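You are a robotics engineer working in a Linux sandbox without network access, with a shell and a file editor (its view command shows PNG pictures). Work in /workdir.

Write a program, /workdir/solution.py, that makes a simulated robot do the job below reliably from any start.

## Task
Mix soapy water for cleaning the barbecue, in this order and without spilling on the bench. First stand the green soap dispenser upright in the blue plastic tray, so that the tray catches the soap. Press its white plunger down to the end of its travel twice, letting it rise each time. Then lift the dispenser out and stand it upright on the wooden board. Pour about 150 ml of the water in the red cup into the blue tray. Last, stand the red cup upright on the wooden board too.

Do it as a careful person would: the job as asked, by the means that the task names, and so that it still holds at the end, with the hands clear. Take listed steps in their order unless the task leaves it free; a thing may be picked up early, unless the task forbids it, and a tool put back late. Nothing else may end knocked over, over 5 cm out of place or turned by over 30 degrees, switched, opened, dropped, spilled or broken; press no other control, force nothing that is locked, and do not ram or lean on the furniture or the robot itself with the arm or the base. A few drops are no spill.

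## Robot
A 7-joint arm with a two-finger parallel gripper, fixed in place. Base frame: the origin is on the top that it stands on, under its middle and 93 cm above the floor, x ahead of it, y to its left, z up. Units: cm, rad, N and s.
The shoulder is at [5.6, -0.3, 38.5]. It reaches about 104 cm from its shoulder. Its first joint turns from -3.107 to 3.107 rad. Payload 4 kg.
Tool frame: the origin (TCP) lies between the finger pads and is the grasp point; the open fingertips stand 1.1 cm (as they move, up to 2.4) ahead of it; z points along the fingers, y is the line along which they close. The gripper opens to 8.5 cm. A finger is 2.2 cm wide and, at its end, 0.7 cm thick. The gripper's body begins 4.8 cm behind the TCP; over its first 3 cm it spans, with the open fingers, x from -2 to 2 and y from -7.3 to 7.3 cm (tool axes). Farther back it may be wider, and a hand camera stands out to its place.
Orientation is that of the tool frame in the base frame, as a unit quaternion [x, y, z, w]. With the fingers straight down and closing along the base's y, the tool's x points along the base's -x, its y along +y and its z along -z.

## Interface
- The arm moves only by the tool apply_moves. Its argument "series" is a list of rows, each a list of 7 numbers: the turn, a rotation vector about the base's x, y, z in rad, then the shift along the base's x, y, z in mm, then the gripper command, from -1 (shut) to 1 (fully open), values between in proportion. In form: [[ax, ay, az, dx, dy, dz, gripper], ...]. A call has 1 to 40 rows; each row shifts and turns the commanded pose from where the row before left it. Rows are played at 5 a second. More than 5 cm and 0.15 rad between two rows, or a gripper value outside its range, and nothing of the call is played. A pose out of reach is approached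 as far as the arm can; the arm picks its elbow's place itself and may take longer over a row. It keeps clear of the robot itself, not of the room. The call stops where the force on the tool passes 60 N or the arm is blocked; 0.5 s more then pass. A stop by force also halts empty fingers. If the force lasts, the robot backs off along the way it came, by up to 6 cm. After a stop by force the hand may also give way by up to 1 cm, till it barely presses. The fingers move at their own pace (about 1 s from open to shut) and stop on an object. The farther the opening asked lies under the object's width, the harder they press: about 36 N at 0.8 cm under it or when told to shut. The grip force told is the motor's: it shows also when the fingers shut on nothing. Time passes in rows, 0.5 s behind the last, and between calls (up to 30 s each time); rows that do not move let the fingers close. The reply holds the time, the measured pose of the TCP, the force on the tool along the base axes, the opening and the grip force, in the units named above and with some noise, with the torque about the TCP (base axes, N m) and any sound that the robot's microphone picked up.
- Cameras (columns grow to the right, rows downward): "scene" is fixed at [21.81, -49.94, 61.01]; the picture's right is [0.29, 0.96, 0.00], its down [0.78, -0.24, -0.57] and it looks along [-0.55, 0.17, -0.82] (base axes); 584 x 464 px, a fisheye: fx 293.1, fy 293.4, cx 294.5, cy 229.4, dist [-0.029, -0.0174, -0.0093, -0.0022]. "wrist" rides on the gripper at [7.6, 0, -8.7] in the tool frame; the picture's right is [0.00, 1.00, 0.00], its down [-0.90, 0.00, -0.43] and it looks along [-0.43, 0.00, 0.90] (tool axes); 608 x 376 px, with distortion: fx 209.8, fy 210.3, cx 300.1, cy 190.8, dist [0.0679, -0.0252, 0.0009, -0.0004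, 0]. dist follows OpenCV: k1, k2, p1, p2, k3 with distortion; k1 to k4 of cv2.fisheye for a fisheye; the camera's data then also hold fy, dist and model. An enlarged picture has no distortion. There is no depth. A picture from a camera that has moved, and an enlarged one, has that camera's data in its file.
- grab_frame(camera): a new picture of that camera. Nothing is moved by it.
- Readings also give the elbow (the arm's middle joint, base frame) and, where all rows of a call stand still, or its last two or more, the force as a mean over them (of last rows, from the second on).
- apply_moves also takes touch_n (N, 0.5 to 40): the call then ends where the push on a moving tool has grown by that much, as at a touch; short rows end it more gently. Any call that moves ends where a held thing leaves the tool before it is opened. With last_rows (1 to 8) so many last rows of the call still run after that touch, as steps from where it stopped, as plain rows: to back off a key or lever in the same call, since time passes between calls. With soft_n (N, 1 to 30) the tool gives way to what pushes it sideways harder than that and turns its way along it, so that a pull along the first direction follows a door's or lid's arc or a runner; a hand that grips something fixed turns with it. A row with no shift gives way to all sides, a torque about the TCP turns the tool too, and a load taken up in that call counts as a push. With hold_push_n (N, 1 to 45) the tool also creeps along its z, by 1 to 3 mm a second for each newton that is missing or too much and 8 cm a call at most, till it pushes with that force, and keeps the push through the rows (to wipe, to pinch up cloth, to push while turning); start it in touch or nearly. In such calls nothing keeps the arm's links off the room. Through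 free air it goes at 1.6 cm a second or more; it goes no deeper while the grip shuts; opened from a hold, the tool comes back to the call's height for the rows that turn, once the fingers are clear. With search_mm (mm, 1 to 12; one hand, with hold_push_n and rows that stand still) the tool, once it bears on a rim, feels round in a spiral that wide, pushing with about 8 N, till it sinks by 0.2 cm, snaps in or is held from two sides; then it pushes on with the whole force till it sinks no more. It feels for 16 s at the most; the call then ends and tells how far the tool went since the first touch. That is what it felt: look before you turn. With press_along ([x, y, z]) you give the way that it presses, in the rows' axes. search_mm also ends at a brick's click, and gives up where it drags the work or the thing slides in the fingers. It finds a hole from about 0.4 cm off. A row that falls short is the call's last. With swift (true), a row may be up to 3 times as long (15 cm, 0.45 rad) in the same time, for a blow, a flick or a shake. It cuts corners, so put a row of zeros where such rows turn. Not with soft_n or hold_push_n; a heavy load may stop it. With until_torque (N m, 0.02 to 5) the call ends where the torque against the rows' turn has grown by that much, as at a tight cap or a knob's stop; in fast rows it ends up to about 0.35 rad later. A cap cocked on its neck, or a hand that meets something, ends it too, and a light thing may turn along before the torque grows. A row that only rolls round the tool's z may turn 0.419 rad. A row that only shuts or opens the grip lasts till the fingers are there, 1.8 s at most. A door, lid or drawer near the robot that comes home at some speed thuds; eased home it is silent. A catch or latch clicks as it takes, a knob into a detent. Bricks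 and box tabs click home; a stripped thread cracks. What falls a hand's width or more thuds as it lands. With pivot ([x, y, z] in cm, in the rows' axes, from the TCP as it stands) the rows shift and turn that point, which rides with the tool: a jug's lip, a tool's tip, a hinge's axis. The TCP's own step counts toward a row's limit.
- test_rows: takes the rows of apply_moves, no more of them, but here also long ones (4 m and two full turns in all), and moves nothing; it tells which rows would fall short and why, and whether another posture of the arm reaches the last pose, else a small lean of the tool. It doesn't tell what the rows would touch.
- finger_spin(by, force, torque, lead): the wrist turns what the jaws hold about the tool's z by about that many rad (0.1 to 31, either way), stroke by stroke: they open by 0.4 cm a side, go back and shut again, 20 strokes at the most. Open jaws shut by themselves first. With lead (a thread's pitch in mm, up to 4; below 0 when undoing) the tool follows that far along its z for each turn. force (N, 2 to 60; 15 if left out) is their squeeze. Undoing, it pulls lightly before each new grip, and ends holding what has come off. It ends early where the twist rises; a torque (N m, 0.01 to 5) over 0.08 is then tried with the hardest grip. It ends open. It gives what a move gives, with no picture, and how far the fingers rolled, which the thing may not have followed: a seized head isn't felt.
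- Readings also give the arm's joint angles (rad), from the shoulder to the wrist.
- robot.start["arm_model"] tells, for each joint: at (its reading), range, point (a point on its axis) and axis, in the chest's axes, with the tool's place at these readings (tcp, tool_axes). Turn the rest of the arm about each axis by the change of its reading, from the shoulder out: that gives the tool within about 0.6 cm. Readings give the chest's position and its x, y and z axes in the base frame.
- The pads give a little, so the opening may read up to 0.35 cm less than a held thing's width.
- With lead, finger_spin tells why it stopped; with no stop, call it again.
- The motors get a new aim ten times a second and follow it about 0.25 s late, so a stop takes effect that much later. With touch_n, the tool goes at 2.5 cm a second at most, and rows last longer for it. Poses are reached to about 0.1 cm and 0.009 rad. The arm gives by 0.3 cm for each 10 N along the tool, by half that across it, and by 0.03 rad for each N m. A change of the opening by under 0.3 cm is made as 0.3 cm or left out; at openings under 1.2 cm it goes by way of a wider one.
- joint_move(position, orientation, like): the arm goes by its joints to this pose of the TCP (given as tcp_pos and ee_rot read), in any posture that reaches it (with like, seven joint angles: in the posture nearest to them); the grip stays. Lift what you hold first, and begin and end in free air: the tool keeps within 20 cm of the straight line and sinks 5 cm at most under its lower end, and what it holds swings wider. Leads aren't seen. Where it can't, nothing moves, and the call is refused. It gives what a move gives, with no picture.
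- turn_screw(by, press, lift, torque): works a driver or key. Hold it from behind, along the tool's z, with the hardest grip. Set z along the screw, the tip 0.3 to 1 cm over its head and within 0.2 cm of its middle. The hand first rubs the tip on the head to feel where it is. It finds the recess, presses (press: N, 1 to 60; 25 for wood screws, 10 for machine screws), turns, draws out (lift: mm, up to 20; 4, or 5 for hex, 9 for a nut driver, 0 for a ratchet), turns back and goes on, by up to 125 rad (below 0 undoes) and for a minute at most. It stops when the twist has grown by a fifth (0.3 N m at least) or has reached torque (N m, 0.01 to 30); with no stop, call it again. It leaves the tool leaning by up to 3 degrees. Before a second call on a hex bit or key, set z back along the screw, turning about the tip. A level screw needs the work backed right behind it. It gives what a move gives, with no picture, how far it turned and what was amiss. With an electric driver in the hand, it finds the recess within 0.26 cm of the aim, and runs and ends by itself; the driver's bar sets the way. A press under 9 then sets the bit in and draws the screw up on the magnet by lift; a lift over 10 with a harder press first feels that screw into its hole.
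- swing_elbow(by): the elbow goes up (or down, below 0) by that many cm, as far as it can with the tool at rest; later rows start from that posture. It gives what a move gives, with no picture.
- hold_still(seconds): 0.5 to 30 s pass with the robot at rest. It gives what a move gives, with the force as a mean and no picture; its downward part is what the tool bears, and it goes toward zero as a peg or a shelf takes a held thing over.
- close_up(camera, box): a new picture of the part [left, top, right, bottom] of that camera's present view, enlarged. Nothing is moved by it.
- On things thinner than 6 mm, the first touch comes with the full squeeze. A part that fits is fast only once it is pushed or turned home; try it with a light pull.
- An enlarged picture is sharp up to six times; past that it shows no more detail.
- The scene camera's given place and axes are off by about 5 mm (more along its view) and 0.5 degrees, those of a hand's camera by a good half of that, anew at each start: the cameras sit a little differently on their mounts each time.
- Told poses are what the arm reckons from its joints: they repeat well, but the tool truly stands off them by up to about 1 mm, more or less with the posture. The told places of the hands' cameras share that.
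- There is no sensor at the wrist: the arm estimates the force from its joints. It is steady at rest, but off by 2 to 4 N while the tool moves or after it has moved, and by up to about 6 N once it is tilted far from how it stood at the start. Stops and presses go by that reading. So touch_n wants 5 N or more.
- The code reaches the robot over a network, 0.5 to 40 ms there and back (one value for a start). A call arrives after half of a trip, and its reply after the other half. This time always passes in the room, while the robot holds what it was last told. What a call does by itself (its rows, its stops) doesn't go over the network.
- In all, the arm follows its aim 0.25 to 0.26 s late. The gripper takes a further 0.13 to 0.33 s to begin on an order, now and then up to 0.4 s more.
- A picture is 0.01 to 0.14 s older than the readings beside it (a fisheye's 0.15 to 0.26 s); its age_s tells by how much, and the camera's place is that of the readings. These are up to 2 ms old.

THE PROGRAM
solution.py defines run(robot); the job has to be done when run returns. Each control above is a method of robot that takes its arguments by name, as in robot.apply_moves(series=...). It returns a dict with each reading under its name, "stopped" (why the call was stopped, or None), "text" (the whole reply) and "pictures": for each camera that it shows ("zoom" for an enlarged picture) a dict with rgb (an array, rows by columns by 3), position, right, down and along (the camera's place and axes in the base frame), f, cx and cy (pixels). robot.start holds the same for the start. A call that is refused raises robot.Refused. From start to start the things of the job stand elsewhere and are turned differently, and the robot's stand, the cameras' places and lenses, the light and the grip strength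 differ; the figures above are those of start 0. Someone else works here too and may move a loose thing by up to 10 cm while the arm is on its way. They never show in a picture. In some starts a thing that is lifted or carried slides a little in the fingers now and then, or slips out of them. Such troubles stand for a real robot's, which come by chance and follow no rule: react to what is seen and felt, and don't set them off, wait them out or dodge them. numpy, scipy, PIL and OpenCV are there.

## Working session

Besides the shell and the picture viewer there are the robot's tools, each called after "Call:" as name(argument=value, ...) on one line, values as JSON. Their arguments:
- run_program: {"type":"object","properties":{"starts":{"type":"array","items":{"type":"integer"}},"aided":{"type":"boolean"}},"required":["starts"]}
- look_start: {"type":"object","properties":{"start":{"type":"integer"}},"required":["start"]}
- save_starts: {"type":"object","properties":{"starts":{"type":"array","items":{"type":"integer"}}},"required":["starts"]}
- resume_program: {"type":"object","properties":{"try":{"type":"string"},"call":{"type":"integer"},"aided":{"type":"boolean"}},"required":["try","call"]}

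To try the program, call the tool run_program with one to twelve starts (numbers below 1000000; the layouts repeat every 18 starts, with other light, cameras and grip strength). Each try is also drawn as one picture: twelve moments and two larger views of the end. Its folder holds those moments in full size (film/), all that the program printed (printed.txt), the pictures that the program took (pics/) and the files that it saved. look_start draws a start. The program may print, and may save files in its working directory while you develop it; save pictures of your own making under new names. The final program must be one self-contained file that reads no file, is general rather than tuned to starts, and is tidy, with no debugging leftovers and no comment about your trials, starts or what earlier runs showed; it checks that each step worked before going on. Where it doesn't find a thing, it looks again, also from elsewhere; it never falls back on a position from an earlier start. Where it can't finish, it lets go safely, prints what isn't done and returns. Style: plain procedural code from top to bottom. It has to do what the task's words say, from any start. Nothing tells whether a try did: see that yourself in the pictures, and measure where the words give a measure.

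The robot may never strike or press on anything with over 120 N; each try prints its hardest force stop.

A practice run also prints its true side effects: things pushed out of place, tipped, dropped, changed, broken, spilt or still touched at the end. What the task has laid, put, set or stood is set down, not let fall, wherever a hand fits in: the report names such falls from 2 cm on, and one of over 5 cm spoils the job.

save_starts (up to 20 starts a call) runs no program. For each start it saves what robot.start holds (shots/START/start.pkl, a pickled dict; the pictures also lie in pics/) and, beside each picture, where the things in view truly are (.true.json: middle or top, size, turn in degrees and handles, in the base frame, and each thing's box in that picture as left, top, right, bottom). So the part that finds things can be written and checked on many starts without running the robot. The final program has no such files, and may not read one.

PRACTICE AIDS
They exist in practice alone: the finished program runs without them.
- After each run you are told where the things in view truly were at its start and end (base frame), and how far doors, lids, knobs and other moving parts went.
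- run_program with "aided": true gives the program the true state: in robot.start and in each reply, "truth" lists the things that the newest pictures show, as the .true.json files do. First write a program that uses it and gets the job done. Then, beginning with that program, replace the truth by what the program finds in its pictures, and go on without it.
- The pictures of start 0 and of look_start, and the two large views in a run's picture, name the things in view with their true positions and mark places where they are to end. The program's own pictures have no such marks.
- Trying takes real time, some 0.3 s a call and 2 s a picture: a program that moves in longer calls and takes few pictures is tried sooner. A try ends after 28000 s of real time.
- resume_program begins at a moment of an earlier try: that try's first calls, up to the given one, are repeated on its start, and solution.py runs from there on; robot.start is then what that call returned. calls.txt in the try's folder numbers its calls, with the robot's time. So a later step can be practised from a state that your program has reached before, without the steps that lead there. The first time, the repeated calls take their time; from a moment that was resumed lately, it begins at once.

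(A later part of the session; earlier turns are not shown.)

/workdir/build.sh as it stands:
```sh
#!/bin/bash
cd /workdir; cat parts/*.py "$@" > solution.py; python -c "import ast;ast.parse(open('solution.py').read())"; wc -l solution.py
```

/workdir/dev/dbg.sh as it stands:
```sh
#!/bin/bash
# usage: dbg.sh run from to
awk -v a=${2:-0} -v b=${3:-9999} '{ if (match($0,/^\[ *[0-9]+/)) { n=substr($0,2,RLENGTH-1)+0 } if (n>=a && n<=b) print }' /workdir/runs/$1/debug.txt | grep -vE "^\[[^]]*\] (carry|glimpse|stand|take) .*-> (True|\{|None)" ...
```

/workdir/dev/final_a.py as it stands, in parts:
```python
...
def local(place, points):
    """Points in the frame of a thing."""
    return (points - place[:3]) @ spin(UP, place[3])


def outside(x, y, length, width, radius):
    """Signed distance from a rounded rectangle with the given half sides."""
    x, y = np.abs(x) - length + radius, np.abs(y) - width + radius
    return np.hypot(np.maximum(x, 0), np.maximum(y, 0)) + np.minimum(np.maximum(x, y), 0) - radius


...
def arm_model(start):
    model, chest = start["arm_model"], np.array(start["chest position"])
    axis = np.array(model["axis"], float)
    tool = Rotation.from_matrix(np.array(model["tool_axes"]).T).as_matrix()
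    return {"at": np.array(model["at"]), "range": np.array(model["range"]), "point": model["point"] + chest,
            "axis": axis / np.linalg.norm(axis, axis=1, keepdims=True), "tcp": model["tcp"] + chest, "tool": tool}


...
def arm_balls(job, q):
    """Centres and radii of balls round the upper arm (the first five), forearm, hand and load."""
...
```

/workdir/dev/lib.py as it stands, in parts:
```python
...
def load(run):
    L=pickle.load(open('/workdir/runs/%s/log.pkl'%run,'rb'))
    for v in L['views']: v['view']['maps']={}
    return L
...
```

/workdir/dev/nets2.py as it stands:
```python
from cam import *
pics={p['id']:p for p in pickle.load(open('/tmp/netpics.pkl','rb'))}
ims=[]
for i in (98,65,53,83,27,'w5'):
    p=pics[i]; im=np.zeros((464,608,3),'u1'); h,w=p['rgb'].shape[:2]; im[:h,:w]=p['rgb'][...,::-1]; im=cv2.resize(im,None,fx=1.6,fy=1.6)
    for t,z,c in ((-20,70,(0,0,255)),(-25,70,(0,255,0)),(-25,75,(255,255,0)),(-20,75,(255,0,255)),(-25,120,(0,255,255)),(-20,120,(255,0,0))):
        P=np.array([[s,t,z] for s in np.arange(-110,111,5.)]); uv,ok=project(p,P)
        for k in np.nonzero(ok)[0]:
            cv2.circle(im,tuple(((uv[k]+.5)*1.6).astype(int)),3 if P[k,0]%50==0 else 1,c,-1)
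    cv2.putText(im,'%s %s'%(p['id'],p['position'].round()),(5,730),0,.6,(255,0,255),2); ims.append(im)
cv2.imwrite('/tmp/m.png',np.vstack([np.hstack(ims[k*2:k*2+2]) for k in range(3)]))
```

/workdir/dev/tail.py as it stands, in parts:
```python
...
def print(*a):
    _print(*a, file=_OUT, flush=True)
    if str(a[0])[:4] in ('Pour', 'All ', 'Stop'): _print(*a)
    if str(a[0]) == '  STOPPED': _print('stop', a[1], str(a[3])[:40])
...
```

```bash
cd /workdir && ./build.sh dev/tail.py; cat dev/nets.py; cat dev/cam.py | head -40; ls /tmp/netpics.pkl; cat runs/033_start1017/pics/021_wrist.json | head -c 900; grep -l "net" runs/*/printed.txt | head
```

```text
1510 solution.py
from cam import *
B=pickle.load(open('BENCH.pkl','rb'))
def tobench(pic,b):
    c,s=np.cos(b[2]),np.sin(b[2]); R=np.array([[c,s,0],[-s,c,0],[0,0,1]])
    p=dict(pic); p['position']=R@(pic['position']-[b[0],b[1],0])
    for k in('right','down','along'): p[k]=R@pic[k]
    return p
pics=[]
for i in list(range(117))+[125]:
    p=tobench(start(i)['pictures']['scene'],B[i%18]); p['id']=i
    G=np.array([[s,-30,z] for s in range(-80,81,10) for z in (70,85,100,115)])
    uv,ok=project(p,G); ok&=(uv[:,0]>0)&(uv[:,0]<583)&(uv[:,1]>0)&(uv[:,1]<463)
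    p['n']=ok.sum(); pics.append(p)
L=pickle.load(open('../runs/008_start71/log.pkl','rb'))
for k,(tag,r) in enumerate(L):
    if tag=='up':
        p=tobench(r['pictures']['wrist'],B[17]); p['id']='w%d'%k; p['n']=99; pics.append(p)
pickle.dump(pics,open('/tmp/netpics.pkl','wb'))
pics.sort(key=lambda p:-p['n'])
ims=[]
for p in pics[:20]:
    im=np.zeros((464,608,3),'u1'); h,w=p['rgb'].shape[:2]; im[:h,:w]=p['rgb'][...,::-1]
    cv2.putText(im,'%s %s'%(p['id'],p['position'].round()),(5,455),0,.6,(255,0,255),2); ims.append(im)
cv2.imwrite('/tmp/m.png',cv2.resize(np.vstack([np.hstack(ims[k*4:k*4+4]) for k in range(5)]),None,fx=.8,fy=.8,interpolation=cv2.INTER_AREA))
import numpy as np, cv2, pickle, json
def project(pic,P):
    d=np.asarray(P,float)-pic['position']
    X,Y,Z=d@pic['right'],d@pic['down'],d@pic['along']
    k=pic.get('dist')
    if pic.get('model')=='fisheye':
        r=np.hypot(X,Y)+1e-9; t=np.arctan2(r,Z); t2=t*t
        s=t*(1+t2*(k[0]+t2*(k[1]+t2*(k[2]+t2*k[3]))))/r
        x,y=X*s,Y*s; ok=t<1.1
    else:
        x,y=X/np.maximum(Z,1e-3),Y/np.maximum(Z,1e-3); ok=Z>0.5
        if k is not None:
            r2=x*x+y*y; ok=ok&(r2<3.0); s=1+k[0]*r2+k[1]*r2*r2
            x,y=x*s+2*k[2]*x*y+k[3]*(r2+2*x*x),y*s+k[2]*(r2+2*y*y)+2*k[3]*x*y
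    return np.stack([pic['cx']+pic['f']*x,pic['cy']+pic.get('fy',pic['f'])*y],-1),ok
def rays(pic,uv):
    uv=np.asarray(uv,float).reshape(-1,1,2)
    K=np.array([[pic['f'],0,pic['cx']],[0,pic.get('fy',pic['f']),pic['cy']],[0,0,1]])
    if pic.get('model')=='fisheye': n=cv2.fisheye.undistortPoints(uv,K,np.array(pic['dist']))
    else: n=cv2.undistortPoints(uv,K,np.array(pic.get('dist',np.zeros(5))))
    n=n.reshape(-1,2)
    d=n[:,:1]*pic['right']+n[:,1:]*pic['down']+pic['along']
    return d/np.linalg.norm(d,axis=1,keepdims=True)
def onplane(pic,uv,z=0):
    d=rays(pic,uv); return pic['position']+d*((z-pic['position'][2])/d[:,2:])
def ortho(pic,z,x0,x1,y0,y1,res):
    X,Y=np.meshgrid(np.arange(x0,x1,res),np.arange(y1,y0,-res))
    uv,ok=project(pic,np.stack([X,Y,X*0+z],-1))
    uv[~ok]=-10
    return cv2.remap(pic['rgb'],uv[...,0].astype('f4'),uv[...,1].astype('f4'),cv2.INTER_LINEAR)
def start(i): return pickle.load(open(f'/workdir/shots/{i}/start.pkl','rb'))
def things(i):
    th={}
    for c in ['scene','wrist']:
        for t in json.load(open(f'/workdir/shots/{i}/pics/000_{c}.true.json'))['things']: th[t['name']]=t
    return th
/tmp/netpics.pkl
{"position": [14.42, -20.85, 47.92], "right": [0.9847, -0.1741, 0.0045], "down": [-0.1741, -0.9847, 0.0055], "along": [0.0034, -0.0062, -1.0], "f": 209.8, "cx": 300.1, "cy": 190.8, "fy": 210.3, "dist": [0.0679, -0.0252, 0.0009, -0.0004, 0], "model": "radial", "age_s": 0.045}
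```

Call:
run_program(starts=[1017])

```text
start 1017: the program ran to its end; ended at 988 s after 616 calls; force stops 0; side effects: net was pushed out of place; blue tray was pushed out of place; picture: runs/034_start1017/film.png
truly, at the start (base frame, cm): dish soap dispenser middle [0.6, 33.3, 6.6], turned 52.0 degrees; blue plastic tray middle [28.0, 19.1, 2.8], turned -100.0 degrees; dish soap pump middle [1.6, 32.5, 16.5], slid to -0.0 (shut 0.0, open 1.3); wooden board middle [21.2, -37.8, 1.1], turned 70.0 degrees; plastic cup middle [14.9, 49.5, 5.0], turned 111.0 degrees
truly, at the end (base frame, cm): dish soap dispenser middle [25.2, -27.4, 8.8], turned 76.0 degrees; blue plastic tray middle [24.6, 15.1, 2.8], turned -102.0 degrees; dish soap pump middle [26.4, -27.7, 18.7], slid to -0.0 (shut 0.0, open 1.3); wooden board middle [21.2, -37.8, 1.1], turned 70.0 degrees; plastic cup middle [22.8, -49.9, 7.2], turned -176.0 degrees
truly, parts that move: dish soap pump slides from 0 (shut) to 13 (open) mm: -0 at the start, -0 to 13 on the way, -0 at the end; left grill knob turns from 0 (shut) to 180 (open) degrees: 0 at the start, 0 to 0 on the way, 0 at the end
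stop 146 the held thing left the tool; the comman
stop 329 stopped in row 7: the held thing left th
Poured about 162 of 198 ml.
All steps are done.
```

```bash
cd /workdir && dev/dbg.sh 034_start1017 0 420 150 | grep -vE "spout|stances" | head -190
```

```text
[ 6 11.3s] travel {cost: 1.27} tcp [ 14.31 -32.96 36.89] w 8.5 q [-1.04 -0.11 0.04 2.19 0.39 0.75 -0.91]
 REFUSED 10 joint_move it found no way there; nothing moved
[ 16 26.9s] travel {cost: 1.34} tcp [ 13.87 -24.14 36.87] w 8.5 q [-2.28 0.52 -1.26 1.8 0.19 1.52 2.34]
[ 19 30.5s] travel {cost: 1.83} tcp [22.43 1. 32.17] w 8.5 q [-1.59 0.52 -1.27 2.19 -0.07 1.21 2.2 ]
[ 27 43.4s] travel {cost: 2.1} tcp [19.62 33.95 32.22] w 8.5 q [-0.14 0.24 -0.9 2.3 -0.89 0.61 1.93]
[ 32 51.3s] travel {cost: 1.41} tcp [ 7.41 62.33 39.44] w 8.5 q [ 1.24 0.42 -0.54 1.68 -2.32 -0.53 2.27]
[ 33 51.3s] find benc@(12.0,22.0) unkn@(12.0,22.0) tray@(28.0,19.1) boar@(21.2,-37.7) disp@(1.0,33.7) cup@(14.8,49.6) bott@(24.7,66.9)
[ 33 51.3s] scene tray None
[ 33 51.3s] scene board None
[ 38 66.3s] travel {cost: 0.68} tcp [11.22 31.86 31.54] w 8.5 q [ 0.98 0.24 -0.04 2. -0.45 1.1 2.19]
[ 39 66.3s] look disp@(0.5,33.4) q0.64 s1.00 m0.6 
[ 41 67.7s] look disp@(0.5,33.4) q0.64 s1.00 m0.0 
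[ 44 73.5s] travel {dip: 0.73, turn: 1.26, heading: 4.36, cost: 6.12} tcp [ 3.66 41.97 16.11] w 8.5 q [ 1.3 1.21 -0.46 1.04 0.12 1.74 2.68]
[ 45 73.5s] look disp@(0.6,33.3) q0.96 s1.00 m0.1 
[ 47 76.2s] look disp@(0.7,33.4) q0.85 s1.00 m0.1 
[ 49 81.9s] close_in [dispenser] -> True tcp [ 0.79 33.72 8.13] w 7.53 q [ 1.28 1.23 -0.45 1.4 0.13 1.37 2.66]
[ 51 83.6s] load grip 8.1 foot z 5.6
[ 51 83.6s] lift True tcp [ 0.79 33.76 13.64] w 7.53 q [ 1.25 1.12 -0.49 1.43 0.11 1.45 2.63]
[ 52 83.6s] scene tray None
[ 53 83.6s] route [-1.48 1.17 -0.89 1.91 0.51 1.3 2.34] cost 3.88
[ 53 83.6s] route [-1.48 1.17 -0.89 1.91 0.51 1.3 2.34] cost 3.62
[ 53 83.6s] route [ 1.74 1.18 -0.89 1.84 -1.87 -1.68 -0.01] cost 1.10
[ 53 83.6s] route [-1.07 1.24 -0.89 1.54 0.51 1.55 2.45] cost 2.57
[ 67 107.0s] travel {cost: 4.49} tcp [ 32.13 -14.62 13.96] w 7.53 q [-1.07 1.24 -0.89 1.54 0.51 1.55 2.45]
[ 68 107.0s] look tray@(28.2,18.5) q0.96 s0.65 m0.7 
[ 70 108.2s] look tray@(28.2,18.5) q0.96 s0.67 m0.0 
[ 71 108.2s] load grip 8.4 foot z 5.6
[ 71 108.2s] route [ 0.01 1.17 -0.89 1.56 0.31 1.45 2.3 ] cost 1.37
[ 71 108.2s] route [ 0.01 1.17 -0.89 1.56 0.31 1.45 2.3 ] cost 1.75
[ 71 108.2s] route [-0.24 1.4 -1.28 1.64 0.57 1.45 1.86] cost 1.45
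[ 71 108.2s] route [ 0.01 1.17 -0.89 1.56 0.31 1.45 2.3 ] cost 1.25
[ 80 125.6s] travel {dip: 0.73, turn: 1.26, cost: 1.4} tcp [29.26 21.72 17.25] w 7.53 q [ 0.01 1.17 -0.9 1.56 0.32 1.45 2.29]
[ 81 125.6s] scene tray 0.0
[ 82 125.6s] load grip 8.4 foot z 8.9
[ 85 132.4s] lower True tcp [29.21 21.65 8.77] w 7.53 q [ 0.04 1.32 -0.83 1.53 0.41 1.34 2.32]
[ 87 136.2s] let_go None tcp [38.03 22.84 16.75] w 8.5 q [ 0.07 1.26 -0.86 1.2 0.35 1.69 2.4 ]
[ 94 148.7s] travel {cost: 1.74} tcp [32.28 1.49 23.63] w 8.5 q [-1.39 1.22 -1.26 2.04 0.28 1.04 1.73]
[ 95 148.7s] look disp@(29.7,20.8) q0.56 s1.00 m1.2 
[ 97 149.9s] look disp@(29.6,20.8) q0.57 s1.00 m0.1 
[ 97 149.9s] look tray@(28.1,19.0) q0.80 s1.00 m0.6 MOVED disp@(29.6,20.8)
[ 97 149.9s] stands_on [dispenser, tray] -> True tcp [32.27 1.51 23.62] w 8.5 q [-1.39 1.22 -1.26 2.04 0.28 1.04 1.74]
[ 97 149.9s] route [ 1.61 0.86 1.32 1.62 -0.33 1.66 -2.12] cost 1.63
[108 170.6s] travel {heading: 5.76, dip: 1.22, cost: 1.46} tcp [29.88 20.61 32.51] w 8.5 q [ 0.61 0.14 -0.49 2.09 -2.65 -1.01 1.24]
[109 170.6s] look disp@(28.9,21.7) q0.66 s1.00 m1.2 
[111 171.9s] look disp@(28.9,21.7) q0.65 s1.00 m0.0 
[120 189.8s] stroke True tcp [29.09 21.56 22.89] w 0.0 q [ 0.75 0.36 -0.42 2.23 -2.4 -0.77 0.88]
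[128 203.3s] stroke True tcp [29.05 21.57 22.91] w 0.0 q [ 0.74 0.36 -0.44 2.23 -2.4 -0.78 0.88]
[130 207.5s] pump None tcp [29.79 20.65 32.57] w 8.5 q [ 0.59 0.14 -0.52 2.09 -2.64 -1.02 1.23]
[132 210.8s] travel {cost: 1.14} tcp [19.9 26.88 31.9 ] w 8.5 q [ 0.79 0.34 -0.89 2.01 -2.5 -1.28 0.63]
[133 210.8s] look disp@(28.8,21.8) q0.67 s1.00 m0.1 
[136 216.3s] travel {dip: 0.47, turn: -1.05, heading: 5.59, cost: 2.84} tcp [20.47 28.89 13.43] w 8.5 q [ 1.68 1.11 -0.04 1.73 -2.46 -1.36 0.18]
[137 216.3s] look disp@(28.8,21.8) q0.86 s1.00 m0.0 
[139 218.9s] look disp@(28.8,21.7) q0.92 s1.00 m0.1 
[141 224.5s] close_in [dispenser] -> True tcp [28.51 21.84 8.14] w 7.45 q [ 1.58 1.2 0.06 1.94 -2.27 -1.05 0.04]
[143 226.8s] load grip 7.7 foot z 8.8
[143 226.8s] lift True tcp [28.55 21.89 16.54] w 7.45 q [ 1.57 0.99 0.06 2.01 -2.31 -1.16 0.16]
[144 226.8s] scene board None
[145 226.8s] route [-0.13 1.05 0. 2.03 -2.51 -1.15 0.04] cost 3.45
[145 226.8s] route [-0.45 1.13 -0.45 2.02 -2.28 -1.42 -0.26] cost 1.59
[145 226.8s] route [ 0.49 1.31 0.91 2.05 -0.19 0.94 -2.12] cost 2.32
[145 226.8s] route [ 0.02 1.14 -0.45 1.87 -2.55 -1.45 -0.27] cost 3.42
 STOPPED 146 joint_move the held thing left the tool; the commanded pose is now the measured one clock: 236.0 | tcp_pos: [25.4, 13.79, 17.45] | ee_rot
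[146 236.0s] travel None tcp [25.4 13.79 17.45] w 6.67 q [ 1.54 0.95 0.09 2.13 -2.49 -1.1 0.11]
[146 236.0s] glimpse [board] -> False tcp [25.4 13.79 17.45] w 6.67 q [ 1.54 0.95 0.09 2.13 -2.49 -1.1 0.11]
[146 236.0s] travel None tcp [25.4 13.79 17.45] w 6.67 q [ 1.54 0.95 0.09 2.13 -2.49 -1.1 0.11]
[148 239.4s] let_go None tcp [21.23 19.61 21.15] w 8.5 q [ 1.6 0.88 0.02 1.96 -2.6 -1.34 0.19]
[151 244.0s] travel {cost: 1.28} tcp [12.08 25. 27.45] w 8.5 q [ 1.22 0.66 -0.86 1.97 -2.48 -1.53 -0.02]
[159 257.3s] travel {cost: 1.16} tcp [22.75 15.25 41.49] w 8.5 q [ 0.91 -0.21 -0.04 2.03 0.17 1.31 -1.52]
[161 258.2s] travel {cost: 4.16} tcp [22.75 15.25 41.44] w 8.5 q [ 0.91 -0.21 -0.04 2.03 0.17 1.31 -1.52]
 toppled [23.26 15.12 1.69] [ 0.07 -0.1 0.99] q0.31
[162 258.2s] look tray@(28.1,19.0) q0.41 s1.00 UNSEEN 
[162 258.2s] look boar@(20.8,-38.7) q0.47 s0.37 m1.1 
[162 258.2s] set_upright None
[163 264.3s] travel {cost: 0.85} tcp [19.83 16.31 41.95] w 8.5 q [ 1.09 -0.25 -0.02 2.04 0.18 1.33 -1.5 ]
[164 264.3s] look disp@(23.6,10.3) q0.51 s1.00 m4.8 
[166 265.8s] look disp@(23.6,10.3) q0.51 s1.00 m0.0 
[169 271.7s] travel {cost: 2.46} tcp [20.09 30.41 23.63] w 8.5 q [ 1.65 0.97 0.46 1.43 0.07 1.67 -2.62]
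[170 271.7s] look disp@(23.1,12.4) q0.50 s1.00 m2.2 MOVED tray@(26.6,15.3)
[172 273.2s] look disp@(23.1,12.6) q0.50 s1.00 m0.1 
[175 278.3s] travel {cost: 3.89} tcp [21.07 16.13 33.76] w 8.5 q [ 1.1 -0.07 0.07 2.18 0.18 1.12 -2.17]
[176 278.3s] look disp@(23.1,12.6) q0.27 s1.00 UNSEEN 
[184 292.7s] travel {cost: 4.08} tcp [ 7.38 25.67 23.64] w 8.5 q [ 1.46 0.99 -0.85 1.81 -2.45 -1.76 -0.28]
[185 292.7s] look disp@(23.1,12.6) q0.32 s1.00 UNSEEN 
[200 316.2s] travel {cost: 1.24} tcp [25.18 68.62 32.21] w 8.5 q [ 1.27 0.82 0.45 1.18 2.04 -1.11 -1.57]
[208 329.1s] travel {cost: 1.09} tcp [10.75 54.41 39.09] w 8.5 q [ 1.36 0.6 -0.42 1.14 0.41 1.45 -1.59]
[211 333.1s] travel {cost: 1.1} tcp [12.15 23.59 39.06] w 8.5 q [ 1.09 -0.07 -0.38 1.99 0.14 1.29 -2.04]
[216 339.8s] travel {cost: 1.54} tcp [25.3 10.05 32.13] w 8.5 q [ 1.47 0.5 0.9 1.96 0.04 1.42 -2.46]
 REFUSED 227 joint_move it found no way there; nothing moved
 off plan 229 [-1.25 0.03 0. 1.98 0.16 0.92 -0.12] [-1.007, 0.028, 0.26, 1.981, 0.147, 0.927, -0.105]
[231 364.4s] travel {cost: 0.96} tcp [ 10.37 -41.15 39.05] w 8.5 q [-1.48 0.17 0.06 1.74 -0.1 1.08 0.52]
[232 364.4s] find benc@(14.0,22.0) unkn@(14.0,22.0) tray@(26.6,15.2) boar@(21.3,-38.0) disp@(22.1,11.9) cup@(15.1,49.7) bott@(25.0,66.9)
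[232 364.4s] scene tray 4.3
[232 364.4s] scene board None
[232 364.4s] take [dispenser] -> False tcp [ 10.37 -41.15 39.05] w 8.5 q [-1.48 0.17 0.06 1.74 -0.1 1.08 0.52]
[236 378.8s] travel {cost: 1.16} tcp [28.21 -4.8 27.02] w 8.5 q [-1.29 0.65 -0.88 2.03 -0.01 1.18 2.33]
[240 383.4s] travel {cost: 2.71} tcp [ 12.34 -15. 27.72] w 8.5 q [-2.21 0.82 -0.88 2.02 0.06 1.39 2.43]
[247 393.8s] travel {cost: 2.56} tcp [24.09 8.59 32.88] w 8.5 q [-0.31 -0.13 -0.43 2.25 -0.24 1.09 2.1 ]
 toppled [23.27 12.52 4.32] [0.07 1. 0.01] q0.55
[248 393.8s] look tray@(26.6,15.2) q0.96 s1.00 m0.2 
[248 393.8s] look boar@(21.3,-38.0) q0.50 s0.09 UNSEEN MOVED tray@(26.6,15.2)
 off plan 251 [ 0.61 0.02 -0.25 2.38 -0.3 0.69 1.88] [0.3, 0.03, -0.56, 2.374, -0.286, 0.688, 1.869]
[256 412.4s] travel {dip: 0.58, cost: 1.13} tcp [23.75 18.95 14.45] w 8.5 q [ 1.35 0.76 0.4 2.02 -0.01 0.9 0.52]
[261 421.5s] let_go None tcp [23.9 20.05 16.97] w 8.5 q [ 1.39 0.72 0.43 1.98 -0.02 1. 0.53]
[265 429.5s] travel {cost: 1.03} tcp [19.92 13.08 41.39] w 8.5 q [ 0.99 -0.35 -0.01 2.12 0.16 1.31 -1.22]
[270 436.5s] travel {cost: 2.16} tcp [20.16 30. 27.49] w 8.5 q [ 1.62 0.71 0.44 1.59 0.07 1.51 -2.61]
[273 440.3s] travel {cost: 4.21} tcp [21.12 15.07 41.45] w 8.5 q [ 0.97 -0.19 -0.04 2.01 0.16 1.37 -1.92]
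 toppled [23.2 11.8 4.13] [-0.05 -0.76 0.65] q0.50
[274 440.3s] look tray@(26.7,14.8) q0.93 s1.00 m0.4 
[274 440.3s] look boar@(21.3,-38.0) q0.00 s0.00 UNSEEN MOVED tray@(26.7,14.8)
[278 452.8s] travel {dip: 0.3, cost: 2.3} tcp [25.47 16.26 15.02] w 8.5 q [ 1.16 0.68 0.46 2.1 -0.18 0.83 -2.29]
[284 469.4s] let_go None tcp [25.28 16.49 15.67] w 8.5 q [ 1.19 0.67 0.5 2.1 -0.19 0.85 -2.29]
[286 472.7s] travel {cost: 0.95} tcp [22.55 15.58 33.26] w 8.5 q [ 1.06 -0.02 0.13 2.15 0.14 1.13 -2.39]
[289 476.0s] travel {cost: 2.57} tcp [20.07 29.35 27.49] w 8.5 q [ 1.64 0.7 0.45 1.62 0.07 1.49 -2.61]
[293 480.6s] travel {cost: 4.15} tcp [21.03 14.42 41.4 ] w 8.5 q [ 0.97 -0.2 -0.03 2.02 0.17 1.38 -1.91]
 toppled [23.83 14.05 2.76] [-0.05 0.16 0.99] q0.35
[294 480.6s] look tray@(27.1,14.2) q0.89 s1.00 m0.7 
[294 480.6s] look boar@(21.3,-38.0) q0.00 s0.00 UNSEEN MOVED tray@(27.1,14.2)
[294 480.6s] set_upright None
[295 485.1s] travel {cost: 0.84} tcp [21.46 16.86 41.97] w 8.5 q [ 0.98 -0.14 -0.05 1.96 0.16 1.39 -1.94]
[296 485.1s] look disp@(23.8,14.1) q0.23 s1.00 UNSEEN 
[298 489.0s] travel {cost: 2.15} tcp [21.05 29.74 28.37] w 8.5 q [ 1.61 0.69 0.45 1.58 0.07 1.52 -2.59]
[299 489.0s] look disp@(22.9,12.1) q0.62 s1.00 m2.1 
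[301 490.2s] look disp@(22.7,12.2) q0.62 s1.00 m0.2 
[302 492.7s] travel {dip: 0.58, turn: 1.47, heading: 4.71, cost: 4.54} tcp [22.75 22.52 14.48] w 8.5 q [ 1.51 1.1 0.45 1.61 0. 1.42 -2.66]
[303 492.7s] look disp@(23.4,13.1) q0.39 s1.00 m1.2 
[305 493.9s] look disp@(23.4,13.3) q0.39 s1.00 m0.2 
[307 496.2s] look disp@(23.4,13.3) q0.34 s1.00 UNSEEN 
[307 496.2s] close_in [dispenser] -> False tcp [23.39 19.61 12.01] w 8.5 q [ 1.49 1.13 0.45 1.69 0. 1.3 -2.65]
[309 498.8s] let_go None tcp [23.36 22.84 14.1 ] w 8.5 q [ 1.5 1.11 0.46 1.59 0. 1.42 -2.65]
[309 498.8s] take [dispenser] -> False tcp [23.36 22.84 14.1 ] w 8.5 q [ 1.5 1.11 0.46 1.59 0. 1.42 -2.65]
[312 503.8s] travel {cost: 0.9} tcp [22.73 17.01 33.24] w 8.5 q [ 1.03 0.01 0.08 2.12 0.14 1.13 -2.41]
[315 507.2s] travel {cost: 2.52} tcp [20.27 30.8 27.4 ] w 8.5 q [ 1.63 0.73 0.45 1.56 0.06 1.52 -2.6 ]
[318 511.0s] travel {cost: 4.13} tcp [21.2 15.85 41.44] w 8.5 q [ 0.99 -0.17 -0.03 2. 0.16 1.37 -1.94]
 toppled [23.31 12.64 4.89] [-0.15 -0.95 0.27] q0.44
[319 511.0s] look tray@(27.1,14.2) q0.90 s1.00 m0.0 
[319 511.0s] look boar@(21.3,-38.0) q0.00 s0.00 UNSEEN 
[324 523.7s] travel {dip: 0.38, cost: 3.88} tcp [28.51 10.02 15.37] w 8.5 q [ 0.88 1.08 1.28 2.17 -0.97 1.49 -0.85]
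 STOPPED 329 apply_moves stopped in row 7: the held thing left the tool; the commanded pose is now the measured one clock: 534.1 | tcp_pos: [22.88, 12
[331 538.2s] let_go None tcp [27.97 9.64 20.6 ] w 8.5 q [ 0.93 0.94 1.38 2.17 -0.83 1.52 -0.92]
[334 544.1s] travel {cost: 0.95} tcp [21.89 21.35 33.29] w 8.5 q [ 1.6 0.05 0.53 2.09 0.14 1.1 -2.19]
[337 546.9s] travel {cost: 3.04} tcp [13.92 26.32 39.26] w 8.5 q [ 1.63 0.14 0. 1.84 0.31 1.47 -2.4 ]
[347 563.6s] travel {cost: 2.85} tcp [ 8.93 35.72 22.08] w 8.5 q [ 1.57 1.03 -0.46 1.39 -2.54 -1.8 0.06]
 toppled [21.57 14.31 4.95] [0.13 0.98 0.17] q0.49
[348 563.6s] look tray@(25.4,15.1) q0.95 s1.00 m1.9 
[348 563.6s] look boar@(21.3,-38.2) q0.42 s0.17 m0.2 MOVED tray@(25.4,15.1)
[358 584.8s] travel {dip: 0.38, cost: 2.88} tcp [25.69 16.38 16.02] w 8.5 q [ 1.19 0.74 0.84 2.12 -0.61 1.01 1.6 ]
[363 596.1s] route [ 0.64 1.31 0. 1.23 -1.02 1.47 2.6 ] cost 5.60
[363 596.1s] route [ 1. 1.46 0.91 1.98 -0.23 0.96 -2.1 ] cost 6.34
[363 596.1s] route [ 0.99 1.26 0.45 1.69 1.28 -1.53 -0.34] cost 13.54
[363 596.1s] route [ 0.36 1.18 0. 1.96 -2.46 -1.19 0. ] cost 11.93
[381 624.7s] travel {cost: 1.64} tcp [ 27.97 -10.99 11.51] w 7.45 q [ 1. 1.46 0.91 1.99 -0.23 0.96 -2.1 ]
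[382 624.7s] load grip 7.6 foot z 3.9
[387 631.1s] load grip 7.6 foot z 0.8
[387 631.1s] lower True tcp [28.79 -9.85 8.38] w 7.45 q [ 1. 1.52 0.87 1.9 -0.27 1. -2.14]
[389 635.4s] let_go None tcp [34.43 -0.17 12.86] w 8.5 q [ 1.07 1.43 0.93 1.64 -0.21 1.37 -2.19]
[391 639.9s] travel {cost: 1.38} tcp [27.91 6.57 27.05] w 8.5 q [ 1.54 0.55 0.92 2.16 0.15 1.06 -2.28]
[397 649.0s] travel {cost: 2.69} tcp [27.24 -7.37 32.87] w 8.5 q [ 0.33 -0.17 0.38 2.29 0.28 0.99 -1.51]
 off plan 401 [-0.57 0. 0.31 2.42 0.93 0.18 -1.33] [-0.312, -0.005, 0.572, 2.429, 0.934, 0.183, -1.335]
[408 666.7s] travel {cost: 1.98} tcp [ 7.86 -22.7 21.67] w 8.5 q [-1.77 0.81 0.47 2.01 2.53 -1.45 0.08]
 toppled [ 27.37 -13.75 6.12] [-0.07 -0.01 1. ] q0.68
[409 666.7s] look tray@(24.6,14.8) q0.96 s0.43 m0.8 
[409 666.7s] look boar@(21.1,-37.6) q0.57 s0.43 m0.6 MOVED tray@(24.6,14.8)
[409 666.7s] set_upright None
[411 674.4s] travel {cost: 1.24} tcp [ 15.23 -23.97 28.09] w 8.5 q [-1.1 0.56 0.89 2.06 2.48 -1.5 -0.06]
[412 674.4s] look disp@(27.2,-13.8) q0.80 s1.00 m0.2 
[419 687.7s] travel {cost: 1.83} tcp [ 24.09 -15.61 41.58] w 8.5 q [ 0.41 -0.45 0.87 2.03 0.21 1.3 0.91]
[420 687.7s] look disp@(27.3,-13.7) q0.92 s1.00 m0.2 
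```

```bash
cd /workdir/dev && cat > netgap.py <<'E'
from lib import *
def track(run):
    L=load(run); job={'arm':arm_model({'arm_model':L['arm_model'],'chest position':L['chest position']}),'held':None}
    b=[v for v in L['views'] if 'tray' in v['things']]
    if not b: return
    bench=b[0]['things']['bench']; ra=local(bench,job['arm']['point'][0])
    out=[]; prev=job['arm']['at']
    for n,name,k,r in L['log']:
        if 'joint angles' not in r: continue
        q=np.array(r['joint angles'])
        if np.abs(q-prev).max()<1e-3: continue
        Q=prev+np.linspace(0,1,7)[:,None]*(q-prev); prev=q
        c,rad=arm_balls(job,Q); al,ac,z=np.moveaxis(local(bench,c),-1,0)
        o=np.abs(ac) if abs(ra[1])<5 else -np.sign(ra[1])*ac
        g=outside(o-22.5,z-167,4.5,100,2)-rad
        i=np.unravel_index(g.argmin(),g.shape)
        out.append((n,g.min(),i[1],al[i],o[i],z[i],r['wrist_force']))
    return ra,bench,out
if __name__=='__main__':
  for run in sys.argv[1:]:
    ra,bench,out=track(run); print(run,'robot in bench',ra,'bench',bench)
    for o in out:
        if o[1]<6: print(o[0],'gap %.1f ball %d along %.0f out %.1f z %.1f'%o[1:6],o[6])
E
OMP_NUM_THREADS=1 python netgap.py 034_start1017
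```

```text
034_start1017 robot in bench [-22.     6.    25.65] bench [12.   22.    0.    1.57]
1 gap -8.1 ball 6 along -22 out 23.1 z 70.5 [0.3, 1.4, 0.8]
2 gap -0.9 ball 9 along -45 out 15.8 z 65.4 [0.3, -1.2, -1.9]
11 gap 5.6 ball 9 along -43 out 8.7 z 64.7 [-0.2, 2.1, -0.5]
12 gap 4.9 ball 9 along -46 out 10.1 z 63.6 [-0.7, 0.2, 0.2]
13 gap 4.9 ball 9 along -47 out 10.3 z 63.3 [-0.5, 1.6, 1.0]
14 gap 5.0 ball 9 along -49 out 10.5 z 62.7 [-0.5, -0.9, -0.5]
18 gap 3.9 ball 9 along -46 out 14.8 z 60.2 [0.2, -0.8, 3.4]
19 gap 3.9 ball 9 along -46 out 14.8 z 60.2 [-1.5, -1.6, 1.8]
21 gap 5.5 ball 9 along -38 out 18.2 z 57.2 [0.0, 1.9, 1.4]
25 gap 5.2 ball 6 along -27 out 8.6 z 66.0 [-0.3, 0.7, 2.0]
26 gap 5.1 ball 6 along -23 out 8.6 z 66.6 [-0.9, 1.5, 1.0]
27 gap 4.4 ball 7 along -11 out 11.7 z 61.8 [-1.8, -1.5, 0.2]
29 gap 3.8 ball 7 along -6 out 11.7 z 62.7 [-2.1, -1.2, -0.5]
30 gap 4.0 ball 7 along -3 out 11.1 z 63.2 [-0.4, 0.8, 0.5]
31 gap 4.8 ball 3 along -15 out 8.2 z 77.7 [0.0, -1.4, 2.2]
38 gap 5.2 ball 7 along 2 out 9.1 z 64.5 [-1.6, 1.9, 0.8]
40 gap 5.2 ball 7 along 2 out 9.1 z 64.5 [-1.7, 2.0, 0.9]
42 gap 4.3 ball 3 along 0 out 8.7 z 71.2 [-0.1, -0.8, 2.2]
43 gap 3.8 ball 3 along 5 out 9.4 z 67.1 [-0.2, 0.4, -0.7]
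56 gap 4.5 ball 4 along 6 out 18.8 z 57.6 [-1.1, 1.9, -5.1]
57 gap 4.5 ball 4 along 6 out 18.8 z 57.6 [-1.0, 1.1, -5.6]
58 gap 5.8 ball 4 along 3 out 23.3 z 56.2 [-3.0, 2.7, -7.4]
75 gap 6.0 ball 4 along -45 out 24.7 z 56.0 [-0.4, -0.6, -4.2]
76 gap 5.7 ball 4 along -41 out 27.2 z 56.5 [-2.2, 1.5, -5.0]
77 gap 5.7 ball 4 along -40 out 27.6 z 56.6 [-0.8, -0.8, -2.8]
78 gap 5.8 ball 4 along -36 out 29.3 z 57.0 [-2.1, 0.7, -4.8]
91 gap 5.8 ball 9 along -39 out 24.1 z 56.8 [-3.6, 1.5, 1.1]
92 gap 5.8 ball 9 along -39 out 24.1 z 56.8 [-1.0, 0.3, 2.2]
100 gap 4.4 ball 7 along -30 out 13.2 z 60.3 [-0.6, -0.3, 2.3]
101 gap 3.9 ball 7 along -24 out 12.9 z 61.3 [-0.7, -2.2, 1.7]
102 gap 4.2 ball 7 along -21 out 12.1 z 61.7 [0.5, 0.5, 2.1]
107 gap 5.7 ball 9 along 3 out 10.9 z 60.9 [0.5, -0.2, 0.9]
108 gap 4.6 ball 9 along 4 out 11.2 z 62.4 [0.6, 0.5, -0.9]
110 gap 4.5 ball 9 along 4 out 11.2 z 62.5 [0.4, 0.4, -0.9]
113 gap 4.5 ball 9 along 4 out 11.2 z 62.5 [0.6, -0.3, -0.4]
114 gap 5.4 ball 3 along -14 out 7.6 z 77.8 [0.7, -0.3, -0.4]
115 gap 3.5 ball 3 along -11 out 9.5 z 76.1 [0.4, -1.5, 9.7]
116 gap 3.5 ball 3 along -11 out 9.5 z 76.0 [0.9, -1.4, 10.4]
117 gap 3.4 ball 3 along -10 out 9.6 z 76.0 [1.0, -0.9, 12.9]
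118 gap 3.4 ball 3 along -10 out 9.6 z 76.0 [0.2, -1.0, 19.1]
119 gap 3.4 ball 3 along -10 out 9.6 z 76.0 [0.1, 0.0, -2.2]
120 gap 5.0 ball 3 along -14 out 8.0 z 77.5 [-0.1, 0.0, -2.2]
121 gap 5.0 ball 3 along -14 out 8.0 z 77.5 [1.1, 0.5, -0.8]
122 gap 5.5 ball 3 along -14 out 7.5 z 77.8 [1.4, 0.2, -1.1]
123 gap 3.4 ball 3 along -11 out 9.6 z 76.1 [1.1, -1.3, 9.3]
124 gap 3.3 ball 3 along -11 out 9.7 z 76.1 [1.3, -0.9, 10.7]
125 gap 3.2 ball 3 along -11 out 9.8 z 76.0 [0.4, -0.5, 12.5]
126 gap 3.2 ball 3 along -11 out 9.8 z 76.0 [0.4, 0.2, 16.1]
127 gap 3.3 ball 3 along -11 out 9.7 z 76.0 [1.3, -0.5, -2.2]
128 gap 4.9 ball 3 along -14 out 8.1 z 77.4 [1.3, -0.3, -1.9]
129 gap 4.6 ball 9 along 4 out 11.1 z 62.6 [-1.5, 3.6, -2.2]
130 gap 4.6 ball 9 along 4 out 11.1 z 62.6 [-1.3, 3.0, -2.2]
131 gap 4.7 ball 9 along 4 out 11.0 z 62.4 [0.9, 2.0, -1.3]
132 gap 5.8 ball 3 along -13 out 7.2 z 77.5 [0.9, 0.9, 0.2]
134 gap 4.2 ball 3 along -5 out 8.8 z 74.2 [-1.1, 1.0, 1.2]
135 gap 5.8 ball 3 along 3 out 7.2 z 69.8 [-0.9, 2.5, -0.8]
159 gap 5.3 ball 8 along -5 out 8.3 z 72.4 [1.5, 4.3, -1.4]
161 gap 5.3 ball 8 along -5 out 8.3 z 72.4 [2.4, 3.7, -1.5]
163 gap 5.4 ball 8 along -5 out 8.2 z 72.3 [-0.4, 1.0, 1.3]
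167 gap 3.2 ball 8 along 10 out 10.6 z 67.4 [0.7, -1.0, 2.3]
168 gap 3.1 ball 8 along 12 out 11.0 z 65.8 [-0.3, 1.5, -0.6]
174 gap 4.1 ball 8 along 5 out 11.4 z 63.0 [0.9, 1.0, -0.7]
175 gap 4.1 ball 8 along 5 out 11.4 z 63.0 [0.9, 1.4, 1.0]
177 gap 5.8 ball 8 along -2 out 8.6 z 64.6 [0.3, -0.3, -0.7]
189 gap 5.7 ball 3 along 4 out 7.3 z 68.7 [-0.1, 0.8, -0.9]
190 gap 5.7 ball 3 along 4 out 7.3 z 68.7 [0.7, 2.1, -0.9]
197 gap 5.8 ball 3 along 4 out 7.2 z 69.0 [-3.6, 2.1, 2.6]
198 gap 5.4 ball 6 along 18 out 11.8 z 60.2 [-1.5, 0.4, 2.2]
199 gap 4.3 ball 6 along 18 out 12.7 z 60.9 [-2.6, -1.2, 1.5]
200 gap 3.4 ball 6 along 18 out 13.4 z 61.5 [-1.3, 2.1, 1.9]
202 gap 3.4 ball 6 along 18 out 13.4 z 61.5 [-3.0, 1.0, 2.1]
203 gap 3.1 ball 8 along 33 out 15.8 z 60.5 [-0.5, 0.5, 1.1]
204 gap 3.2 ball 8 along 34 out 14.5 z 61.1 [-1.4, 0.2, 0.1]
205 gap 3.9 ball 20 along 53 out 20.0 z 61.1 [-0.4, 2.0, 3.8]
206 gap 5.4 ball 23 along 47 out 14.5 z 61.0 [-0.5, -0.3, -0.2]
213 gap 5.4 ball 8 along 7 out 9.1 z 64.5 [0.3, -0.1, 0.5]
214 gap 3.5 ball 8 along 7 out 14.2 z 61.0 [0.0, 1.2, 0.1]
215 gap 3.5 ball 8 along 7 out 15.0 z 60.4 [-1.4, 0.9, -0.9]
216 gap 3.5 ball 7 along 5 out 14.3 z 60.7 [-0.7, -1.1, -1.5]
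218 gap 3.2 ball 7 along 2 out 13.1 z 62.1 [-0.1, 1.8, -1.0]
219 gap 2.9 ball 8 along -3 out 15.6 z 60.9 [1.0, 2.2, -0.4]
220 gap 2.8 ball 8 along -7 out 14.1 z 61.9 [0.0, 0.6, -0.4]
221 gap 2.7 ball 8 along -18 out 12.3 z 64.1 [0.2, 0.0, 0.6]
222 gap 5.4 ball 8 along -30 out 9.2 z 64.4 [1.0, 0.7, -1.1]
224 gap 5.8 ball 8 along -37 out 10.2 z 61.6 [-0.1, 0.0, -1.8]
225 gap 5.7 ball 8 along -36 out 10.9 z 61.0 [2.3, -0.2, -2.0]
234 gap 5.5 ball 9 along -57 out 12.7 z 59.6 [-0.8, 0.0, 0.6]
235 gap 5.2 ball 7 along -50 out 13.2 z 59.4 [-1.9, -1.3, 0.7]
236 gap 4.6 ball 6 along -46 out 11.6 z 61.6 [-0.5, 1.4, -0.5]
238 gap 4.6 ball 6 along -46 out 11.6 z 61.6 [-0.6, -0.4, -0.3]
246 gap 3.2 ball 7 along -32 out 13.3 z 62.0 [0.7, 1.3, 0.6]
247 gap 0.7 ball 9 along -18 out 16.4 z 62.8 [-0.7, -0.1, 0.4]
249 gap 1.0 ball 9 along -15 out 14.8 z 63.8 [-0.9, 1.2, -0.8]
253 gap 5.7 ball 7 along 0 out 8.9 z 63.7 [0.2, -2.6, 0.2]
254 gap 4.2 ball 7 along 9 out 11.8 z 62.1 [-0.9, 0.1, -0.4]
255 gap 4.2 ball 7 along 9 out 11.8 z 62.1 [1.6, -0.8, 2.0]
256 gap 4.8 ball 3 along -3 out 8.2 z 73.5 [1.1, 0.7, 0.0]
263 gap 4.1 ball 8 along 5 out 13.4 z 60.8 [-0.3, 0.2, -1.2]
264 gap 2.8 ball 8 along 1 out 12.0 z 64.4 [0.1, 0.2, -0.5]
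265 gap 3.6 ball 8 along -2 out 10.1 z 67.6 [0.7, 0.6, 0.9]
267 gap 3.3 ball 8 along 2 out 10.3 z 69.6 [-0.9, 0.6, -0.3]
268 gap 2.2 ball 8 along 8 out 11.7 z 66.8 [-0.2, -0.7, -0.4]
269 gap 3.8 ball 8 along 14 out 11.5 z 63.3 [-2.2, 1.4, -2.1]
272 gap 2.5 ball 8 along 12 out 12.1 z 64.9 [0.9, 1.8, -0.8]
273 gap 1.8 ball 8 along 7 out 11.8 z 68.2 [-0.5, 2.8, -1.8]
275 gap 5.6 ball 8 along -2 out 8.0 z 69.3 [-0.9, 0.6, -1.3]
278 gap 5.5 ball 3 along 0 out 7.5 z 71.9 [1.6, 0.1, -2.3]
280 gap 5.5 ball 3 along 0 out 7.5 z 71.9 [2.3, 0.1, -2.5]
281 gap 0.7 ball 3 along 5 out 14.1 z 64.2 [1.5, 1.9, -0.8]
282 gap 0.7 ball 3 along 5 out 14.1 z 64.2 [1.3, 1.6, 2.5]
283 gap 0.8 ball 3 along 5 out 13.8 z 64.4 [2.2, 0.9, -1.7]
284 gap 0.8 ball 3 along 5 out 13.8 z 64.4 [-1.9, 0.0, -2.8]
285 gap 4.7 ball 7 along -2 out 10.5 z 62.9 [2.0, 0.7, -2.5]
286 gap 3.2 ball 8 along -2 out 12.5 z 63.1 [1.1, 1.1, -1.3]
288 gap 2.8 ball 8 along 0 out 12.6 z 63.5 [-1.2, 1.3, -1.7]
291 gap 2.9 ball 8 along 12 out 12.0 z 64.2 [1.4, 1.7, -1.5]
292 gap 1.8 ball 8 along 7 out 11.9 z 67.6 [0.1, -0.8, 0.8]
293 gap 5.4 ball 8 along -4 out 8.2 z 72.1 [0.2, 0.6, 0.2]
295 gap 5.2 ball 8 along -2 out 8.4 z 72.8 [2.0, -0.5, 0.8]
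297 gap 1.4 ball 8 along 8 out 12.3 z 68.0 [0.1, -1.2, 0.1]
298 gap 2.3 ball 8 along 14 out 12.6 z 64.5 [0.1, 0.6, 0.5]
311 gap 3.8 ball 8 along 5 out 15.0 z 60.2 [-0.1, 1.0, -1.4]
312 gap 2.9 ball 8 along 1 out 13.0 z 62.9 [0.3, 1.8, -0.9]
314 gap 2.7 ball 8 along 2 out 12.8 z 63.5 [0.8, 0.5, -1.2]
317 gap 2.6 ball 8 along 13 out 12.1 z 64.8 [1.4, 0.5, -2.6]
318 gap 1.8 ball 8 along 7 out 11.9 z 68.0 [1.3, 0.9, -0.5]
320 gap 1.9 ball 8 along -0 out 12.6 z 65.3 [1.0, 0.5, -1.6]
321 gap 5.2 ball 7 along 2 out 10.8 z 61.6 [1.9, 2.6, -1.2]
322 gap 3.4 ball 8 along 13 out 18.7 z 59.3 [0.2, -0.3, -0.3]
323 gap 3.3 ball 7 along 10 out 14.6 z 60.8 [-2.0, 1.5, 1.6]
324 gap 0.9 ball 3 along 5 out 15.0 z 62.9 [-1.2, 1.9, 1.0]
326 gap 1.6 ball 3 along 4 out 18.4 z 60.6 [-0.5, -0.1, 1.2]
327 gap 1.8 ball 3 along 4 out 18.8 z 60.3 [1.6, 0.3, 0.0]
329 gap 4.9 ball 3 along 7 out 18.0 z 57.3 [-0.9, 0.8, -1.0]
331 gap -0.6 ball 3 along 3 out 14.8 z 65.4 [-0.4, -1.0, -0.3]
332 gap -0.6 ball 3 along 3 out 14.8 z 65.4 [-1.5, 0.3, 0.5]
333 gap 1.8 ball 6 along -4 out 14.9 z 62.3 [-0.7, -0.4, -2.3]
334 gap 3.2 ball 7 along -1 out 13.4 z 61.8 [-0.5, -1.4, -0.6]
336 gap 5.2 ball 8 along 3 out 9.5 z 64.1 [1.8, 1.1, 0.7]
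341 gap 5.1 ball 3 along -10 out 7.9 z 76.5 [-1.3, -1.2, 1.2]
342 gap 4.1 ball 3 along -4 out 8.9 z 73.4 [-1.8, -1.1, 0.8]
343 gap 4.1 ball 3 along -4 out 8.9 z 73.4 [-0.6, -0.7, 1.5]
357 gap 5.2 ball 5 along 4 out 9.8 z 63.1 [-0.5, 2.6, 0.7]
358 gap 4.9 ball 5 along 3 out 10.1 z 63.0 [-0.9, 2.7, 0.1]
360 gap 4.9 ball 5 along 3 out 10.1 z 63.0 [-1.5, 1.5, -0.4]
361 gap 2.1 ball 3 along 6 out 12.7 z 63.5 [-0.9, 1.0, 2.3]
362 gap 1.9 ball 3 along 6 out 12.8 z 63.7 [0.0, 2.6, 6.7]
363 gap 1.9 ball 3 along 6 out 12.8 z 63.7 [2.2, 2.3, -5.2]
393 gap 4.8 ball 7 along -9 out 12.5 z 60.4 [-0.9, -1.6, -0.4]
394 gap 4.8 ball 7 along -9 out 12.5 z 60.4 [1.5, 0.7, 2.0]
396 gap 2.1 ball 8 along -23 out 13.4 z 63.6 [-1.4, 1.7, -0.3]
397 gap 1.1 ball 8 along -27 out 14.6 z 63.8 [0.0, 1.7, 1.5]
399 gap 1.1 ball 8 along -27 out 14.6 z 63.8 [-1.5, 3.2, -1.9]
400 gap 4.3 ball 8 along -33 out 12.5 z 61.3 [-1.6, 2.8, 1.1]
413 gap 5.8 ball 4 along -38 out 7.2 z 75.1 [-0.4, 0.9, 1.1]
414 gap 5.9 ball 4 along -36 out 7.1 z 76.2 [1.2, 2.9, -0.9]
416 gap 3.8 ball 22 along -58 out 17.5 z 61.3 [0.9, 0.9, -0.6]
417 gap 3.7 ball 22 along -57 out 17.4 z 61.4 [0.9, 2.2, -0.7]
418 gap 4.5 ball 9 along -40 out 9.1 z 69.5 [0.2, -2.7, 0.5]
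419 gap 4.7 ball 9 along -39 out 8.9 z 71.0 [0.8, 0.8, 1.4]
421 gap 3.1 ball 9 along -41 out 10.6 z 67.9 [-0.8, 1.3, -0.9]
422 gap 3.1 ball 9 along -42 out 10.7 z 67.0 [2.1, 2.7, -2.2]
423 gap 4.3 ball 8 along -47 out 9.8 z 65.8 [-0.1, 2.7, 0.4]
424 gap 5.4 ball 8 along -48 out 10.3 z 62.4 [1.4, 1.7, -0.3]
478 gap 1.4 ball 4 along -38 out 11.6 z 73.5 [0.3, 1.1, 1.7]
480 gap 1.4 ball 4 along -38 out 11.6 z 73.5 [-0.1, 1.0, -1.7]
481 gap 5.0 ball 4 along -39 out 8.0 z 74.5 [0.9, -0.3, -0.5]
483 gap 5.6 ball 4 along -39 out 7.4 z 74.5 [0.4, 1.2, -0.8]
525 gap 4.5 ball 7 along -26 out 13.3 z 60.2 [-0.3, 0.8, -3.1]
526 gap 2.6 ball 6 along -17 out 11.1 z 66.8 [-0.2, 1.2, -1.6]
528 gap 2.6 ball 6 along -17 out 11.1 z 66.8 [-0.6, 1.7, -1.2]
537 gap 4.4 ball 5 along 4 out 10.7 z 63.1 [-1.2, -1.4, 0.5]
538 gap 0.1 ball 3 along 4 out 14.9 z 64.0 [-1.4, 0.5, 2.0]
540 gap 0.5 ball 3 along 5 out 16.3 z 62.5 [-1.7, 0.8, 0.1]
542 gap 2.6 ball 3 along 7 out 15.7 z 60.4 [-1.4, 0.2, 2.8]
544 gap 3.7 ball 3 along 8 out 12.1 z 61.8 [-1.0, 0.6, -1.8]
548 gap 3.7 ball 3 along 8 out 12.1 z 61.8 [-0.1, 3.0, 0.1]
571 gap 2.0 ball 3 along 5 out 18.6 z 60.1 [-0.3, 0.6, 0.5]
572 gap 1.9 ball 3 along 5 out 18.6 z 60.2 [-0.2, 0.8, 0.9]
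573 gap 1.9 ball 3 along 5 out 18.6 z 60.2 [0.3, 1.2, -1.4]
605 gap 1.0 ball 3 along -49 out 16.5 z 61.8 [0.5, -0.3, -2.1]
606 gap -1.2 ball 3 along -46 out 14.8 z 66.5 [1.4, 0.4, 0.5]
607 gap 1.3 ball 4 along -43 out 11.7 z 70.5 [0.8, 2.4, -2.2]
608 gap 3.4 ball 4 along -43 out 9.6 z 71.7 [1.6, 1.8, -1.3]
614 gap 5.5 ball 4 along -41 out 7.5 z 73.7 [-1.1, 0.9, -1.6]
615 gap 3.0 ball 4 along -36 out 10.0 z 75.1 [-1.3, -1.1, -0.2]
```

```bash
cd /workdir/dev && python nets2.py && python -c "
import cv2;i=cv2.imread('/tmp/m.png');cv2.imwrite('/tmp/m.png',cv2.resize(i,None,fx=.7,fy=.7,interpolation=cv2.INTER_AREA))"; printf 'def run(robot):\n    print(robot.start["joint angles"], robot.start["elbow"])\n' > ../solution.py
```

```text
(no output)
```

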